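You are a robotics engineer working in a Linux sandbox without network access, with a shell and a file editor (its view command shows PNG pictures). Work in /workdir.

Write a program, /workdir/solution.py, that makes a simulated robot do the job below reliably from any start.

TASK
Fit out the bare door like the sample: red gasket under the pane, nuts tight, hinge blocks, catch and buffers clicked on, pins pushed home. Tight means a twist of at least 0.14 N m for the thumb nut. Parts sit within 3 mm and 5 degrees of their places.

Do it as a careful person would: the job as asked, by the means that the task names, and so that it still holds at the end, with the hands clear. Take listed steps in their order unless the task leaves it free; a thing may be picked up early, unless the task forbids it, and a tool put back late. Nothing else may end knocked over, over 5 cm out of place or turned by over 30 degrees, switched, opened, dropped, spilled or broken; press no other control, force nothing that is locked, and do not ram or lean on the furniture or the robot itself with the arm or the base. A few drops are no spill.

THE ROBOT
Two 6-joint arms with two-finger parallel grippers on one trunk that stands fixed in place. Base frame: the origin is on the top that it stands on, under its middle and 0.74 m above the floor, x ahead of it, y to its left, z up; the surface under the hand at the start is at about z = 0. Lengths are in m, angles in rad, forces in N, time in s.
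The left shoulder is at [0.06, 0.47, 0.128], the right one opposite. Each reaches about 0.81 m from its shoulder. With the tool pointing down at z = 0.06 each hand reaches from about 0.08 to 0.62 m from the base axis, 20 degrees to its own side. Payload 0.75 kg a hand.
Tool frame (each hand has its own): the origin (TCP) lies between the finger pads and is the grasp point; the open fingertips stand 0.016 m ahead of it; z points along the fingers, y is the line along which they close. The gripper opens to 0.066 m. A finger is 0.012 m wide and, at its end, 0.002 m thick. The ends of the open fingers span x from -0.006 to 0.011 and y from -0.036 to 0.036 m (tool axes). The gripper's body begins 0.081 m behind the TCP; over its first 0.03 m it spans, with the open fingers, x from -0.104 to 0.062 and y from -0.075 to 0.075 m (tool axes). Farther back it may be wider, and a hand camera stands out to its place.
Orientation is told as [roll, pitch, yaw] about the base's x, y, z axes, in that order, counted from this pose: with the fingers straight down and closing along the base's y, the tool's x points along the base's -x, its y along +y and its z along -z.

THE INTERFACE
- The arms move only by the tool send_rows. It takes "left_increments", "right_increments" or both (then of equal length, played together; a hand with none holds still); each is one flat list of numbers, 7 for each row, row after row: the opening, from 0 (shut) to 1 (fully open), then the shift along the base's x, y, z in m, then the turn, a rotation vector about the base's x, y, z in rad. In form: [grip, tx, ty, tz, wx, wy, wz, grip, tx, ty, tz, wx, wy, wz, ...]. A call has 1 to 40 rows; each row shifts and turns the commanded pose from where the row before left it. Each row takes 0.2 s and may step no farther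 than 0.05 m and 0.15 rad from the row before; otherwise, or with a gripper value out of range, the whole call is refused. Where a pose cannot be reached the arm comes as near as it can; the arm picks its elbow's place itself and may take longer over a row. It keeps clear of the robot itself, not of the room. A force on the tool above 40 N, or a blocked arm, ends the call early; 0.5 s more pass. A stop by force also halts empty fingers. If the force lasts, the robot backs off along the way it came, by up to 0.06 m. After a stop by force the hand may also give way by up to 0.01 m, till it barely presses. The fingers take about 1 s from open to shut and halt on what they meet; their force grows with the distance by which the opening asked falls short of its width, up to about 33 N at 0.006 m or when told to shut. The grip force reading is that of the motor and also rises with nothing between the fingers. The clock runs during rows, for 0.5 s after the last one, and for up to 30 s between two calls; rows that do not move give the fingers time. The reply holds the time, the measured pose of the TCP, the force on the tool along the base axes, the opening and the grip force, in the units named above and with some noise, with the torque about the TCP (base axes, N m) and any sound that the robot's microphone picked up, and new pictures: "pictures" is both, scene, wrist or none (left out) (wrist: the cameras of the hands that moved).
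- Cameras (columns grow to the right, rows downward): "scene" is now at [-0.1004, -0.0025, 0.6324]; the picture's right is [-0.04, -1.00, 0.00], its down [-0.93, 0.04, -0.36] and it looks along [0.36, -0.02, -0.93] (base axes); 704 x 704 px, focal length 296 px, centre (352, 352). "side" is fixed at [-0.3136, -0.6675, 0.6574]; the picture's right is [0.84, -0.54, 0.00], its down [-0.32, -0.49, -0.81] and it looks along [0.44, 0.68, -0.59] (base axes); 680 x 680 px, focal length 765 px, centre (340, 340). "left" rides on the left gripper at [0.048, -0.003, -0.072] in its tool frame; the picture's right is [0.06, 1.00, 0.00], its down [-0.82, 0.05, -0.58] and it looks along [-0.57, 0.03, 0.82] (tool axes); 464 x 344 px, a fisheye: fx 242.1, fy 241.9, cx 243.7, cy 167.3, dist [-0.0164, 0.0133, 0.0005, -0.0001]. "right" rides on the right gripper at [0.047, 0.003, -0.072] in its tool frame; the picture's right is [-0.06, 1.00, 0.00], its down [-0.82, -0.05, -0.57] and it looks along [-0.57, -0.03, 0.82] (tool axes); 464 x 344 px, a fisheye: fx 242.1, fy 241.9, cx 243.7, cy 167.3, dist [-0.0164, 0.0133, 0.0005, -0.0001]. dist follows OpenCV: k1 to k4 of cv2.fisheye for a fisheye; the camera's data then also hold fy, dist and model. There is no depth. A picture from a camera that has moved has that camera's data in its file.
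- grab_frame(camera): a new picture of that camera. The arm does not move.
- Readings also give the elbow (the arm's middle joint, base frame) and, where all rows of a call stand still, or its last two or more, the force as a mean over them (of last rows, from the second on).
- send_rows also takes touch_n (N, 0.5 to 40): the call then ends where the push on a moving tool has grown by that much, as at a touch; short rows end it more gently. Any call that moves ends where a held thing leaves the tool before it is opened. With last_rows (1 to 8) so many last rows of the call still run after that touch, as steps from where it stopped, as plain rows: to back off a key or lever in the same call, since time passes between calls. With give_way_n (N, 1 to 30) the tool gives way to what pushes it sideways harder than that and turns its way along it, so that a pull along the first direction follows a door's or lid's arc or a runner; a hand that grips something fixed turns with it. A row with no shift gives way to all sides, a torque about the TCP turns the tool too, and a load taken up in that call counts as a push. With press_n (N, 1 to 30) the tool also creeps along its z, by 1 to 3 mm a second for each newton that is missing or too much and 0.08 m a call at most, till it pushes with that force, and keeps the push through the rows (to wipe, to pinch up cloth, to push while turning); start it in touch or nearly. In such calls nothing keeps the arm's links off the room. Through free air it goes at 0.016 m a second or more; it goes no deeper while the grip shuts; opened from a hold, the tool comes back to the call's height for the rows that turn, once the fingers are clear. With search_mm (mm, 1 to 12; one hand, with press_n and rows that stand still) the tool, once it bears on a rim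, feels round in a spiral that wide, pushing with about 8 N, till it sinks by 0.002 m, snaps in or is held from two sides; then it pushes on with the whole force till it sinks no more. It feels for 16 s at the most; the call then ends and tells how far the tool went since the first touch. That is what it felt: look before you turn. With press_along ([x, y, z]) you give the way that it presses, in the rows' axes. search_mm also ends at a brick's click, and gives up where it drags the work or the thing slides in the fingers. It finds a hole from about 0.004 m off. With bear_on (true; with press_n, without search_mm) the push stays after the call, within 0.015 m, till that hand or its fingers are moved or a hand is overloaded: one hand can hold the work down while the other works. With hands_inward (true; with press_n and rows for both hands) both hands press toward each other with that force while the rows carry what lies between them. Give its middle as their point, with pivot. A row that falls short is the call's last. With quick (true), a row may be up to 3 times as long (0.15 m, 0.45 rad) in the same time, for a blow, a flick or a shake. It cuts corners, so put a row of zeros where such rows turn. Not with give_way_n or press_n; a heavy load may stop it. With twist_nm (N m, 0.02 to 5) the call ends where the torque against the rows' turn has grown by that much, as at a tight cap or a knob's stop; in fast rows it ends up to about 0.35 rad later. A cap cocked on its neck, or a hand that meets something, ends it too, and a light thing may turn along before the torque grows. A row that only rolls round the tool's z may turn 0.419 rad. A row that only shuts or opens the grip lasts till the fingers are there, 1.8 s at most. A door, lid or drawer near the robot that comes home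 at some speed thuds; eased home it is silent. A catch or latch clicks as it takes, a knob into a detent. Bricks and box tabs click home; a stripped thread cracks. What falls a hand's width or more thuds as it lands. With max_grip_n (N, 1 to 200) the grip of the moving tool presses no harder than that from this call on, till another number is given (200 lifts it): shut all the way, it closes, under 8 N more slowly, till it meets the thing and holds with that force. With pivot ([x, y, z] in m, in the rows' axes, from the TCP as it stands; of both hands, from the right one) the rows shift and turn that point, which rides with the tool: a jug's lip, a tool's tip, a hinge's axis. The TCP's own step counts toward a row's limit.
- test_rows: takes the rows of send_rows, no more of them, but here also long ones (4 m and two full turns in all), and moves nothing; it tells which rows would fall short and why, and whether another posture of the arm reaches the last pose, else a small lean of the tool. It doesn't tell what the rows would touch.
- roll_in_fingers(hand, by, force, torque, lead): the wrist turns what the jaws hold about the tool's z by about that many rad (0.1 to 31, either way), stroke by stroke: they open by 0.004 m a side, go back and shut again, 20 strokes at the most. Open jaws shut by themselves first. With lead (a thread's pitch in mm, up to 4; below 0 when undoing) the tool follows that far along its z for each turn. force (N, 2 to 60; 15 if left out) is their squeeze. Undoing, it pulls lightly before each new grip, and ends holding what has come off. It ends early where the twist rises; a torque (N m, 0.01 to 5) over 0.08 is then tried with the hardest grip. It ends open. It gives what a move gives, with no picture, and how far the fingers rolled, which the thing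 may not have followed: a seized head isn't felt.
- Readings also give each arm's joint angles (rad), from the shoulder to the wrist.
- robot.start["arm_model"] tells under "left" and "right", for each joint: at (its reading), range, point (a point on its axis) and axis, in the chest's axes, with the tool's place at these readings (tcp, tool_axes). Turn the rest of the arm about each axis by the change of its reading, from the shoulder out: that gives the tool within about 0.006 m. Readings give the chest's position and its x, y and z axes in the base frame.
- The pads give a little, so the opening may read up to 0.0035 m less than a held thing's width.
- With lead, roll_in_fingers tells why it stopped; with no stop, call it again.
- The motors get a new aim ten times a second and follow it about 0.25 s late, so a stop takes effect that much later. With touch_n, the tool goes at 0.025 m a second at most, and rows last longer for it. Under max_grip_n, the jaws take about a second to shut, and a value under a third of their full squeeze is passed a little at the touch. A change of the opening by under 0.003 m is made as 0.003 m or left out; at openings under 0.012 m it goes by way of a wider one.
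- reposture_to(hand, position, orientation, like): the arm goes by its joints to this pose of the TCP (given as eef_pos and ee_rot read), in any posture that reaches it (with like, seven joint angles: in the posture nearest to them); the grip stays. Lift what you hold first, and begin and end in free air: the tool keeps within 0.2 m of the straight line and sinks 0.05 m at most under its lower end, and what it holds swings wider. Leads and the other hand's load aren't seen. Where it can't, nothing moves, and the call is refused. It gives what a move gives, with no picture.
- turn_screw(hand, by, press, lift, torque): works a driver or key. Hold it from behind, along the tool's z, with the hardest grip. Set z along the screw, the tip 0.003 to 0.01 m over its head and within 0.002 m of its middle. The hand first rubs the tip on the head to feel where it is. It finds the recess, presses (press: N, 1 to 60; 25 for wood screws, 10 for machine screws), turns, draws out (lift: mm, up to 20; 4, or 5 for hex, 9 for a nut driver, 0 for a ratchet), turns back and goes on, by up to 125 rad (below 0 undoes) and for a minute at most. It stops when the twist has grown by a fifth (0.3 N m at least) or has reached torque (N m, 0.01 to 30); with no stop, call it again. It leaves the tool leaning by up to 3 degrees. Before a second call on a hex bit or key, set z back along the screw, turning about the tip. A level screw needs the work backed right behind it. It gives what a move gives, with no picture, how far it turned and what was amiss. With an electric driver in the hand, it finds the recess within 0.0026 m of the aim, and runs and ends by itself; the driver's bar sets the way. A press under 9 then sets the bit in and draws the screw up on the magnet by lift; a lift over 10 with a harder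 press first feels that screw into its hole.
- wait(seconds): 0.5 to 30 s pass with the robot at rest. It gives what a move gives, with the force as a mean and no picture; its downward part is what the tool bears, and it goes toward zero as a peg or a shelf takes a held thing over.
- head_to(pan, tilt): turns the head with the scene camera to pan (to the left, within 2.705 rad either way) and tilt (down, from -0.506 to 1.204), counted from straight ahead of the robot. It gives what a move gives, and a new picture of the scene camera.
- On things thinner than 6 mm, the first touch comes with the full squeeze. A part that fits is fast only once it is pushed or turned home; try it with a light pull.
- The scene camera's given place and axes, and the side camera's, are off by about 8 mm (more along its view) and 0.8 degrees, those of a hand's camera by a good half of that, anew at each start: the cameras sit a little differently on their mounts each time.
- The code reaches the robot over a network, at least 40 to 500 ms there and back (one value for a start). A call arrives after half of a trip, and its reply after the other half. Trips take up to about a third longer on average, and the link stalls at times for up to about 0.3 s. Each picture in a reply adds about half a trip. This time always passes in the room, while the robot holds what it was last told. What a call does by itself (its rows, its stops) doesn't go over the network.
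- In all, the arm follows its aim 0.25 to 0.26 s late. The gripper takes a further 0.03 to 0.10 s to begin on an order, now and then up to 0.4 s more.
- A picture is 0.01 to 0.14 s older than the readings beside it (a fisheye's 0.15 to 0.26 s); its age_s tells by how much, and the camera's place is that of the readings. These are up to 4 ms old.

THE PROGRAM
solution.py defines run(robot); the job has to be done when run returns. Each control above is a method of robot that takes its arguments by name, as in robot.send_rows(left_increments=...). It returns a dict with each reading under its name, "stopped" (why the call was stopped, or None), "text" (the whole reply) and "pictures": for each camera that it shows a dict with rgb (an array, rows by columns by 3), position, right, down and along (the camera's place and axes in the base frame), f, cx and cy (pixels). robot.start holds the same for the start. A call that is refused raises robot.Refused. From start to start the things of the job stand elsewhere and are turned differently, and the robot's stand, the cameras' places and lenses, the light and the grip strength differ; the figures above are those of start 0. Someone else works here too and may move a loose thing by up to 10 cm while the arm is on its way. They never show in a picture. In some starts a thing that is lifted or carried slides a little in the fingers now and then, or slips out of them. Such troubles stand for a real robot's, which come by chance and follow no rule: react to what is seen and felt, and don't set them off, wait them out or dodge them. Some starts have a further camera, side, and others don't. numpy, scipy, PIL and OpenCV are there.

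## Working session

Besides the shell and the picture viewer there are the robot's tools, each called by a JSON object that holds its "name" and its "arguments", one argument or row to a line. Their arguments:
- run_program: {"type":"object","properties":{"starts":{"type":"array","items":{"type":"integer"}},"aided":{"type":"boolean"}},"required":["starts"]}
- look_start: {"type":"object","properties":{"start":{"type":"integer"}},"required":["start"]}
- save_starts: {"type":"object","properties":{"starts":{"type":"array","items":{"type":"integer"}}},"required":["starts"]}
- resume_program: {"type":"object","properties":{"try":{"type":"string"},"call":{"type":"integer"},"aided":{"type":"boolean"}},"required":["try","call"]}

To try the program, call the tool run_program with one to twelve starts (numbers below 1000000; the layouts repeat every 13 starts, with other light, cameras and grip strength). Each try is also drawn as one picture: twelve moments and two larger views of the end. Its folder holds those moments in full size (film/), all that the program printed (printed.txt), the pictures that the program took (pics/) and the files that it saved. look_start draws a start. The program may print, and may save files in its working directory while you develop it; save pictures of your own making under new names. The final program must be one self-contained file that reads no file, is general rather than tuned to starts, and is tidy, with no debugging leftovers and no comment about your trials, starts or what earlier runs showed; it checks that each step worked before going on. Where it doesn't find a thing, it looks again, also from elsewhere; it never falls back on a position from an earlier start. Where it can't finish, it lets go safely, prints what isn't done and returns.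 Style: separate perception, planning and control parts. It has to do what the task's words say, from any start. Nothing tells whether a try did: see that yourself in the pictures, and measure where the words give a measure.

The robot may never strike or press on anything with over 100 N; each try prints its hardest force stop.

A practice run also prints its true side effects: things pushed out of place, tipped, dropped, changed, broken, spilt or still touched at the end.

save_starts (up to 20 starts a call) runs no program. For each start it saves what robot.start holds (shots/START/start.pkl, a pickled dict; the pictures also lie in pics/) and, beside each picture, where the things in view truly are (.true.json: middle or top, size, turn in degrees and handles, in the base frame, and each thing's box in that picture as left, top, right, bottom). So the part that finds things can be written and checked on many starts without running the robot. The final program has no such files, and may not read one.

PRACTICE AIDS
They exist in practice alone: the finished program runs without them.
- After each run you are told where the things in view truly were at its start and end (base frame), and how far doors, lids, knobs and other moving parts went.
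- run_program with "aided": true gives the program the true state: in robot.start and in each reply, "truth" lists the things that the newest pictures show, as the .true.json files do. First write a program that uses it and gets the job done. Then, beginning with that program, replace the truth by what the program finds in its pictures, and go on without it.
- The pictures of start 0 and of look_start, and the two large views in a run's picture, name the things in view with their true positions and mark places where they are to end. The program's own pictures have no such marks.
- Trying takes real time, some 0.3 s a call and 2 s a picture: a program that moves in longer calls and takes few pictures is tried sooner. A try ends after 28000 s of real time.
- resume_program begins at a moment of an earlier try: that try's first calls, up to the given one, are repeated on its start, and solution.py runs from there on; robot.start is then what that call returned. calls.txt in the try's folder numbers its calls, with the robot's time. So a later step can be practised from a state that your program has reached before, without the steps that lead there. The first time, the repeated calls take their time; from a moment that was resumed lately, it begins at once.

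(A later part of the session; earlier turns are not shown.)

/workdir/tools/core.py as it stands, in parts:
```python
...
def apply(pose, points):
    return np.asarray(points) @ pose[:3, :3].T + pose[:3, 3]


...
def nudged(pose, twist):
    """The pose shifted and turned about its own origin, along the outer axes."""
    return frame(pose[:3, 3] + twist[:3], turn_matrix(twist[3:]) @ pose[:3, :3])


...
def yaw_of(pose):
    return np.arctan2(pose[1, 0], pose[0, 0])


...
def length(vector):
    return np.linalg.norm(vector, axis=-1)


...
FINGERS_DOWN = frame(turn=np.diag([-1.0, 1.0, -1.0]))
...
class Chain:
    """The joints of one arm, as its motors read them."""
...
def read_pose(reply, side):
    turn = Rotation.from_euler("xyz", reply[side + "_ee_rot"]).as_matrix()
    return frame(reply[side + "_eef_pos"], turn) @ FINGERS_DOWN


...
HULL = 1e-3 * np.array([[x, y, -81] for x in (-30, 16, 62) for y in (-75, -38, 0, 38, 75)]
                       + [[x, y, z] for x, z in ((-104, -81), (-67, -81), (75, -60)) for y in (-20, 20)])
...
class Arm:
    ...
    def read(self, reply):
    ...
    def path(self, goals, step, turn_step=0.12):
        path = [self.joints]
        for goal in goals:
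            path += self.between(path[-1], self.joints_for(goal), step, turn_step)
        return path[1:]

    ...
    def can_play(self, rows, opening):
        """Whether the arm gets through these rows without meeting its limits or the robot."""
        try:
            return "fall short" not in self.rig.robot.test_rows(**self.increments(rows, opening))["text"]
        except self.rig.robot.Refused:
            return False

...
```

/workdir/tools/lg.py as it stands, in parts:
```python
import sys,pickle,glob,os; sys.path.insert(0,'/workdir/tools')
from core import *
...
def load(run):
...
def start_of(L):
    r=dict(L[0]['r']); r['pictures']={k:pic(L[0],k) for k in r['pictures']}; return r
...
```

```bash
cd /workdir && grep -n -B4 -A3 "out of the right" runs/011_start26/notes.txt | cut -c1-190; cat > /tmp/t4.py <<'E'
import sys; sys.path.insert(0,'/workdir/tools')
from lg import *
import re
L=load('011_start26')
N=open('runs/011_start26/notes.txt').read()
ns=[int(x) for x in re.findall(r'\[(\d+) \d+s\] TROUBLE the catch',N)]
print(ns)
for e in L:
    if ns[0]-24<=e['n']<=ns[0]+2 or ns[1]<e['n']<ns[1]+26:
        r=e['r']
        print(e['n'],e['name'],(r['text'][:130].replace('\n',' ') if e['name']=='test_rows' else np.array(r.get('right_eef_pos',[0]))*1e3))
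E
./py /tmp/t4.py | cut -c1-170 | head -40
```

```text
385-[515 945s]   relaxed [-0.3  0.1 -0.7] F [-1.2 -3.1  0.7]
386-[517 948s]   door ok sur 1 share 0.95 69/69 20/33 124/124 38/38 [-0.3  1.1  0.2 -0.7 -1.3  2.3]
387-[517 948s] TAKE right catch [ 140.7 -370.5    0.0]
388-[525 953s]   locate catch mat sur 0 share 1.00 51/51 20/20 101/101 20/20 [-0.2 -0.1  0.0  0.0  0.0  8.9]
389:[557 953s] TROUBLE the catch is out of the right hand's reach
390-[557 953s] TAKE right catch [ 140.7 -370.5    0.0]
391-[566 963s]   locate catch mat sur 0 share 1.00 51/51 20/20 25/25 76/76 20/20 [-0.1 -0.2  0.0  0.0  0.0  7.7]
392:[598 963s] TROUBLE the catch is out of the right hand's reach
393-[598 963s] TAKE right catch [ 140.7 -370.5    0.0]
394-[631 974s]   locate catch mat sur 0 share 1.00 51/51 70/70 51/51 20/20 [ 0.6 -0.6  0.0  0.0  0.0 14.7]
395-[638 974s]   grasp turn 180 lean 0.6 crowd 0.00 1
[557, 598]
533 test_rows right hand would fall short: row 8 (row 8: the arm would meet the robot's body; short by 0.045 m and 0.0 rad; another posture of t
534 test_rows right hand would fall short: row 3, 4, 5, 6, 7, 8, 9 (row 3: the arm would meet the robot's body; short by 0.003 m and 0.175 rad; 
535 test_rows right hand would fall short: row 10, 11, 12, 13, 14, 15 (row 10: the arm would meet the robot's body; short by 0.016 m and 0.0 rad
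536 test_rows right hand would fall short: row 3, 4, 5, 6, 7, 8, 9 (row 3: the arm would meet the robot's body; short by 0.004 m and 0.262 rad; 
537 test_rows right hand would fall short: row 10, 11, 12, 13, 14, 15 (row 10: the arm would meet the robot's body; short by 0.016 m and 0.0 rad
538 test_rows right hand would fall short: row 4, 5, 6, 7, 8, 9 (row 4: the arm would meet the robot's body; short by 0.008 m and 0.506 rad; no 
539 test_rows right hand would fall short: row 11, 12, 13, 14, 15, 16 (row 11: the arm would meet the robot's body; short by 0.018 m and 0.0 rad
540 test_rows right hand would fall short: row 3, 4, 5, 6, 7, 8, 9 (row 3: the arm would meet the robot's body; short by 0.002 m and 0.122 rad; 
541 test_rows right hand would fall short: row 11, 12, 13, 14, 15, 16 (row 11: the arm would meet the robot's body; short by 0.017 m and 0.0 rad
542 test_rows right hand would fall short: row 3, 4, 5, 6, 7, 8, 9 (row 3: the arm would meet the robot's body; short by 0.003 m and 0.175 rad; 
543 test_rows right hand would fall short: row 10, 11, 12, 13, 14, 15 (row 10: the arm would meet the robot's body; short by 0.016 m and 0.0 rad
544 test_rows right hand would fall short: row 3, 4, 5, 6, 7, 8, 9 (row 3: the arm would meet the robot's body; short by 0.003 m and 0.175 rad; 
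545 test_rows right hand would fall short: row 10, 11, 12, 13, 14, 15 (row 10: the arm would meet the robot's body; short by 0.016 m and 0.0 rad
546 test_rows right hand would fall short: row 2, 3, 4, 5, 6, 7, 8, 9 (row 2: the arm would meet the robot's body; short by 0.002 m and 0.14 rad
547 test_rows right hand would fall short: row 10, 11, 12, 13, 14, 15 (row 10: the arm would meet the robot's body; short by 0.016 m and 0.0 rad
548 test_rows right hand would fall short: row 2, 3, 4, 5, 6, 7 (row 2: the arm would meet the robot's body; short by 0.007 m and 0.209 rad; no 
549 test_rows right hand would fall short: row 9, 10, 11, 12, 13, 14 (row 9: the arm would meet the robot's body; short by 0.007 m and 0.0 rad; 
550 test_rows right hand would fall short: row 3, 4, 5, 6, 7, 8, 9 (row 3: the arm would meet the robot's body; short by 0.002 m and 0.14 rad; n
551 test_rows right hand would fall short: row 10, 11, 12, 13, 14, 15 (row 10: the arm would meet the robot's body; short by 0.018 m and 0.0 rad
552 test_rows right hand would fall short: row 4, 5, 6, 7, 8, 9, 10, 11, 12 (row 4: the arm would meet the robot's body; short by 0.002 m and 0.
553 test_rows right hand would fall short: row 13, 14, 15, 16, 17, 18 (row 13: the arm would meet the robot's body; short by 0.017 m and 0.0 rad
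554 test_rows right hand would fall short: row 2, 3, 4, 5, 6, 7, 8, 9 (row 2: the arm would meet the robot's body; short by 0.005 m and 0.244 ra
555 test_rows right hand would fall short: row 10, 11, 12, 13, 14, 15 (row 10: the arm would meet the robot's body; short by 0.016 m and 0.0 rad
556 test_rows right hand would fall short: row 4, 5, 6, 7, 8, 9 (row 4: the arm would meet the robot's body; short by 0.008 m and 0.506 rad; no 
557 test_rows right hand would fall short: row 11, 12, 13, 14, 15, 16 (row 11: the arm would meet the robot's body; short by 0.018 m and 0.0 rad
558 test_rows right hand would fall short: row 3, 4, 5, 6, 7 (row 3: the arm would meet the robot's body; short by 0.068 m and 0.0 rad; no clear
559 test_rows right hand would fall short: row 9, 10, 11, 12, 13 (row 9: the arm would meet the robot's body; short by 0.067 m and 0.0 rad; no c
599 test_rows right hand would fall short: row 3, 4, 5, 6, 7 (row 3: the arm would meet the robot's body; short by 0.08 m and 0.0 rad; no clear 
600 test_rows right hand would fall short: row 9, 10, 11, 12, 13 (row 9: the arm would meet the robot's body; short by 0.08 m and 0.0 rad; no cl
601 test_rows right hand would fall short: row 8, 9, 10, 11, 12 (row 8: the arm would meet the robot's body; short by 0.072 m and 0.0 rad; no cl
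602 test_rows right hand would fall short: row 14, 15, 16, 17, 18 (row 14: the arm would meet the robot's body; short by 0.073 m and 0.0 rad; no
603 test_rows right hand would fall short: row 2, 3, 4, 5, 6 (row 2: the arm would meet the robot's body; short by 0.079 m and 0.0 rad; another 
604 test_rows right hand would fall short: row 8, 9, 10, 11, 12 (row 8: the arm would meet the robot's body; short by 0.078 m and 0.0 rad; anoth
605 test_rows right hand would fall short: row 2, 3, 4, 5, 6 (row 2: the arm would meet the robot's body; short by 0.075 m and 0.0 rad; another 
606 test_rows right hand would fall short: row 8, 9, 10, 11, 12 (row 8: the arm would meet the robot's body; short by 0.076 m and 0.0 rad; anoth
607 test_rows right hand would fall short: row 5, 6, 7, 8, 9 (row 5: the arm would meet the robot's body; short by 0.082 m and 0.0 rad; no clear
608 test_rows right hand would fall short: row 11, 12, 13, 14, 15 (row 11: the arm would meet the robot's body; short by 0.081 m and 0.0 rad; no
609 test_rows right hand would fall short: row 5, 6, 7, 8, 9 (row 5: the arm would meet the robot's body; short by 0.082 m and 0.0 rad; no clear
610 test_rows right hand would fall short: row 11, 12, 13, 14, 15 (row 11: the arm would meet the robot's body; short by 0.081 m and 0.0 rad; no
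```

```bash
cd /workdir && ls shots | head -30 | tr '\n' ' '; cat > /tmp/t5.py <<'E'
import json,glob,numpy as np
import matplotlib; matplotlib.use('Agg')
E
./py -c "import matplotlib" 2>&1 | tail -1; ls shots/0 shots/0/pics; ./py - <<'E'
import json,glob,numpy as np
rows=[]
for s in range(13):
    seen={}
    for f in glob.glob(f'/workdir/shots/{s}/pics/*.true.json'):
        d=json.load(open(f)); d=d if isinstance(d,list) else d.get('things',d)
        for x in d:
            c=x.get('centre') or x.get('middle') or x.get('top')
            seen[(x['name'],round(c[0],2),round(c[1],2))]=(x,c)
    out=[]
    for (n,_,_),(x,c) in seen.items():
        if c[2]>0.04 or 'door' in n: continue
        p=np.array(c[:2]); ds=min(np.linalg.norm(p-[0.06,y]) for y in(0.47,-0.47))
        out.append((ds,np.linalg.norm(p),n,p))
    a=sorted(out,key=lambda t:t[0])[:3]; b=sorted(out,key=lambda t:t[1])[:2]
    print(s,len(out),'shoulder',[(int(t[0]*1e3),t[2][:9]) for t in a],'mast',[(int(t[1]*1e3),t[2][:9]) for t in b],'far',int(max(t[0] for t in out)*1e3),'xmax',int(max(t[3][0] for t in out)*1e3))
E
```

```text
0 1 10 11 12 13 14 15 16 17 18 19 2 3 4 5 6 7 8 9 ModuleNotFoundError: No module named 'matplotlib'
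shots/0:
pics
start.pkl

shots/0/pics:
000_left.json
000_left.png
000_left.true.json
000_right.json
000_right.png
000_right.true.json
000_scene.json
000_scene.png
000_scene.true.json
000_side.json
000_side.png
000_side.true.json
0 15 shoulder [(130, 'magnetic '), (184, 'glazing b'), (203, 'rubber bu')] mast [(111, 'thumb nut'), (122, 'hinge blo')] far 378 xmax 382
1 15 shoulder [(152, 'glazing b'), (157, 'magnetic '), (162, 'thumb nut')] mast [(93, 'thumb nut'), (141, 'rubber bu')] far 413 xmax 317
2 15 shoulder [(191, 'thumb nut'), (216, 'glazing b'), (225, 'magnetic ')] mast [(81, 'rubber bu'), (163, 'glazing b')] far 393 xmax 332
3 15 shoulder [(162, 'glazing b'), (246, 'thumb nut'), (249, 'window ga')] mast [(96, 'thumb nut'), (108, 'thumb nut')] far 434 xmax 394
4 15 shoulder [(163, 'thumb nut'), (176, 'glazing b'), (189, 'glazing b')] mast [(74, 'rubber bu'), (105, 'thumb nut')] far 442 xmax 364
5 15 shoulder [(130, 'thumb nut'), (136, 'magnetic '), (187, 'thumb nut')] mast [(116, 'thumb nut'), (154, 'rubber bu')] far 358 xmax 279
6 15 shoulder [(134, 'thumb nut'), (213, 'thumb nut'), (220, 'glazing b')] mast [(175, 'thumb nut'), (191, 'hinge blo')] far 429 xmax 387
7 15 shoulder [(196, 'magnetic '), (202, 'thumb nut'), (224, 'window ga')] mast [(98, 'thumb nut'), (160, 'rubber bu')] far 376 xmax 325
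8 15 shoulder [(165, 'glazing b'), (173, 'magnetic '), (181, 'thumb nut')] mast [(105, 'thumb nut'), (180, 'rubber bu')] far 368 xmax 296
9 15 shoulder [(153, 'glazing b'), (194, 'window ga'), (211, 'glazing b')] mast [(91, 'rubber bu'), (95, 'thumb nut')] far 385 xmax 315
10 15 shoulder [(165, 'glazing b'), (181, 'thumb nut'), (185, 'window ga')] mast [(121, 'rubber bu'), (149, 'thumb nut')] far 373 xmax 288
11 15 shoulder [(150, 'glazing b'), (158, 'magnetic '), (211, 'window ga')] mast [(138, 'thumb nut'), (152, 'thumb nut')] far 356 xmax 288
12 15 shoulder [(130, 'magnetic '), (134, 'thumb nut'), (209, 'glazing b')] mast [(84, 'rubber bu'), (109, 'thumb nut')] far 412 xmax 339
```

```bash
cd /workdir && cat > /tmp/t4.py <<'E'
import sys; sys.path.insert(0,'/workdir/tools')
from lg import *
import re
L=load('011_start26'); st=start_of(L); ch=Chain(st,'right')
by={e['n']:e for e in L}
cur=None
for e in L:
    r=e['r']
    if 'right_eef_pos' in r: cur=read_pose(r,'right')
    if e['name']=='test_rows' and (518<=e['n']<=557 or 626<=e['n']<=638):
        p=cur.copy(); ps=[]
        for row in np.array(e['kw']['right_increments']).reshape(-1,7): p=nudged(p,row[1:]); ps.append(p)
        g=ps[-5]; w=apply(g,(0,0,-0.2))[:2]-ch.shoulder[:2]
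        m=re.search(r'short: row ([\d, ]+).*?short by ([\d.]+) m and ([\d.]+)',r['text'])
        print(e['n'],'n',len(ps),'lean %.2f'%np.arccos(-g[2,2]),'yaw %4.0f'%np.degrees(yaw_of(g@FINGERS_DOWN)),'wrist r %.0f'%(length(w)*1e3),'hull %.0f'%(1e3*length(apply(g,HULL)[:,:2]-ch.shoulder[:2]).min()), m.groups() if m else 'OK')
E
./py /tmp/t4.py | cut -c1-170
```

```text
518 n 9 lean 0.02 yaw   32 wrist r 129 hull 55 ('5, 6, 7, 8, 9 ', '0.036', '0.0')
519 n 12 lean 0.02 yaw   32 wrist r 129 hull 55 ('8, 9, 10, 11, 12 ', '0.032', '0.0')
520 n 10 lean 0.02 yaw -148 wrist r 124 hull 27 ('6, 7, 8, 9, 10 ', '0.037', '0.0')
521 n 15 lean 0.02 yaw -148 wrist r 124 hull 27 ('11, 12, 13, 14, 15 ', '0.035', '0.0')
522 n 9 lean 0.28 yaw   32 wrist r 190 hull 78 ('8 ', '0.006', '0.0')
523 n 12 lean 0.28 yaw   32 wrist r 190 hull 78 ('11 ', '0.004', '0.0')
524 n 9 lean 0.53 yaw   31 wrist r 238 hull 101 OK
526 n 7 lean 0.02 yaw   32 wrist r 130 hull 55 ('2, 3, 4, 5, 6, 7 ', '0.01', '0.209')
527 n 13 lean 0.02 yaw   32 wrist r 130 hull 55 ('8, 9, 10, 11, 12, 13 ', '0.009', '0.0')
528 n 12 lean 0.02 yaw -148 wrist r 124 hull 30 ('5, 6, 7, 8, 9, 10, 11, 12 ', '0.003', '0.279')
529 n 18 lean 0.02 yaw -148 wrist r 124 hull 30 ('13, 14, 15, 16, 17, 18 ', '0.004', '0.0')
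530 n 6 lean 0.28 yaw   32 wrist r 190 hull 78 ('1, 2, 5 ', '0.01', '0.105')
531 n 12 lean 0.28 yaw   32 wrist r 190 hull 78 ('8, 10, 11 ', '0.058', '0.0')
532 n 6 lean 0.53 yaw   32 wrist r 238 hull 101 ('1, 2, 3, 4, 5, 6 ', '0.01', '0.0')
533 n 12 lean 0.53 yaw   32 wrist r 238 hull 101 ('8 ', '0.045', '0.0')
534 n 9 lean 0.02 yaw  122 wrist r 128 hull 47 ('3, 4, 5, 6, 7, 8, 9 ', '0.003', '0.175')
535 n 15 lean 0.02 yaw  122 wrist r 128 hull 47 ('10, 11, 12, 13, 14, 15 ', '0.016', '0.0')
536 n 9 lean 0.02 yaw  -58 wrist r 126 hull 47 ('3, 4, 5, 6, 7, 8, 9 ', '0.004', '0.262')
537 n 15 lean 0.02 yaw  -58 wrist r 126 hull 47 ('10, 11, 12, 13, 14, 15 ', '0.016', '0.0')
538 n 9 lean 0.54 yaw  -58 wrist r 196 hull 82 ('4, 5, 6, 7, 8, 9 ', '0.008', '0.506')
539 n 16 lean 0.54 yaw  -58 wrist r 196 hull 82 ('11, 12, 13, 14, 15, 16 ', '0.018', '0.0')
540 n 9 lean 0.29 yaw  -58 wrist r 159 hull 63 ('3, 4, 5, 6, 7, 8, 9 ', '0.002', '0.122')
541 n 16 lean 0.29 yaw  -58 wrist r 159 hull 63 ('11, 12, 13, 14, 15, 16 ', '0.017', '0.0')
542 n 9 lean 0.54 yaw  122 wrist r 200 hull 65 ('3, 4, 5, 6, 7, 8, 9 ', '0.003', '0.175')
543 n 15 lean 0.54 yaw  122 wrist r 200 hull 65 ('10, 11, 12, 13, 14, 15 ', '0.016', '0.0')
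544 n 9 lean 0.29 yaw  122 wrist r 163 hull 49 ('3, 4, 5, 6, 7, 8, 9 ', '0.003', '0.175')
545 n 15 lean 0.29 yaw  122 wrist r 163 hull 49 ('10, 11, 12, 13, 14, 15 ', '0.016', '0.0')
546 n 9 lean 0.28 yaw  -58 wrist r 119 hull 46 ('2, 3, 4, 5, 6, 7, 8, 9 ', '0.002', '0.14')
547 n 15 lean 0.28 yaw  -58 wrist r 119 hull 46 ('10, 11, 12, 13, 14, 15 ', '0.016', '0.0')
548 n 7 lean 0.32 yaw   32 wrist r 74 hull 37 ('2, 3, 4, 5, 6, 7 ', '0.007', '0.209')
549 n 14 lean 0.32 yaw   32 wrist r 74 hull 37 ('9, 10, 11, 12, 13, 14 ', '0.007', '0.0')
550 n 9 lean 0.28 yaw  122 wrist r 119 hull 44 ('3, 4, 5, 6, 7, 8, 9 ', '0.002', '0.14')
551 n 15 lean 0.28 yaw  122 wrist r 119 hull 44 ('10, 11, 12, 13, 14, 15 ', '0.018', '0.0')
552 n 12 lean 0.32 yaw -148 wrist r 69 hull 29 ('4, 5, 6, 7, 8, 9, 10, 11, 12 ', '0.002', '0.192')
553 n 18 lean 0.32 yaw -148 wrist r 69 hull 29 ('13, 14, 15, 16, 17, 18 ', '0.017', '0.0')
554 n 9 lean 0.53 yaw  -58 wrist r 136 hull 43 ('2, 3, 4, 5, 6, 7, 8, 9 ', '0.005', '0.244')
555 n 15 lean 0.53 yaw  -58 wrist r 136 hull 43 ('10, 11, 12, 13, 14, 15 ', '0.016', '0.0')
556 n 9 lean 0.53 yaw  122 wrist r 133 hull 46 ('4, 5, 6, 7, 8, 9 ', '0.008', '0.506')
557 n 16 lean 0.53 yaw  122 wrist r 133 hull 46 ('11, 12, 13, 14, 15, 16 ', '0.018', '0.0')
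626 n 15 lean 0.53 yaw  -58 wrist r 138 hull 44 ('11, 12, 13, 14, 15 ', '0.083', '0.0')
627 n 9 lean 0.53 yaw  121 wrist r 135 hull 48 ('5, 6, 7, 8, 9 ', '0.083', '0.0')
628 n 16 lean 0.53 yaw  121 wrist r 135 hull 48 ('12, 13, 14, 15, 16 ', '0.083', '0.0')
629 n 12 lean 0.32 yaw -148 wrist r 68 hull 25 ('8, 9, 10, 11, 12 ', '0.088', '0.017')
630 n 18 lean 0.32 yaw -148 wrist r 68 hull 25 ('14, 15, 16, 17, 18 ', '0.089', '0.0')
632 n 7 lean 0.02 yaw   32 wrist r 131 hull 56 ('3, 4, 5, 6, 7 ', '0.06', '0.0')
633 n 12 lean 0.02 yaw   32 wrist r 131 hull 56 ('8, 9, 10, 11, 12 ', '0.06', '0.0')
634 n 11 lean 0.02 yaw -148 wrist r 125 hull 30 ('6, 7, 8, 9, 10, 11 ', '0.014', '0.314')
635 n 17 lean 0.02 yaw -148 wrist r 125 hull 30 ('13, 14, 15, 16, 17 ', '0.06', '0.0')
636 n 7 lean 0.28 yaw   32 wrist r 191 hull 79 ('6 ', '0.009', '0.0')
637 n 12 lean 0.28 yaw   32 wrist r 191 hull 79 ('8, 11 ', '0.005', '0.0')
638 n 7 lean 0.53 yaw   32 wrist r 239 hull 102 OK
```

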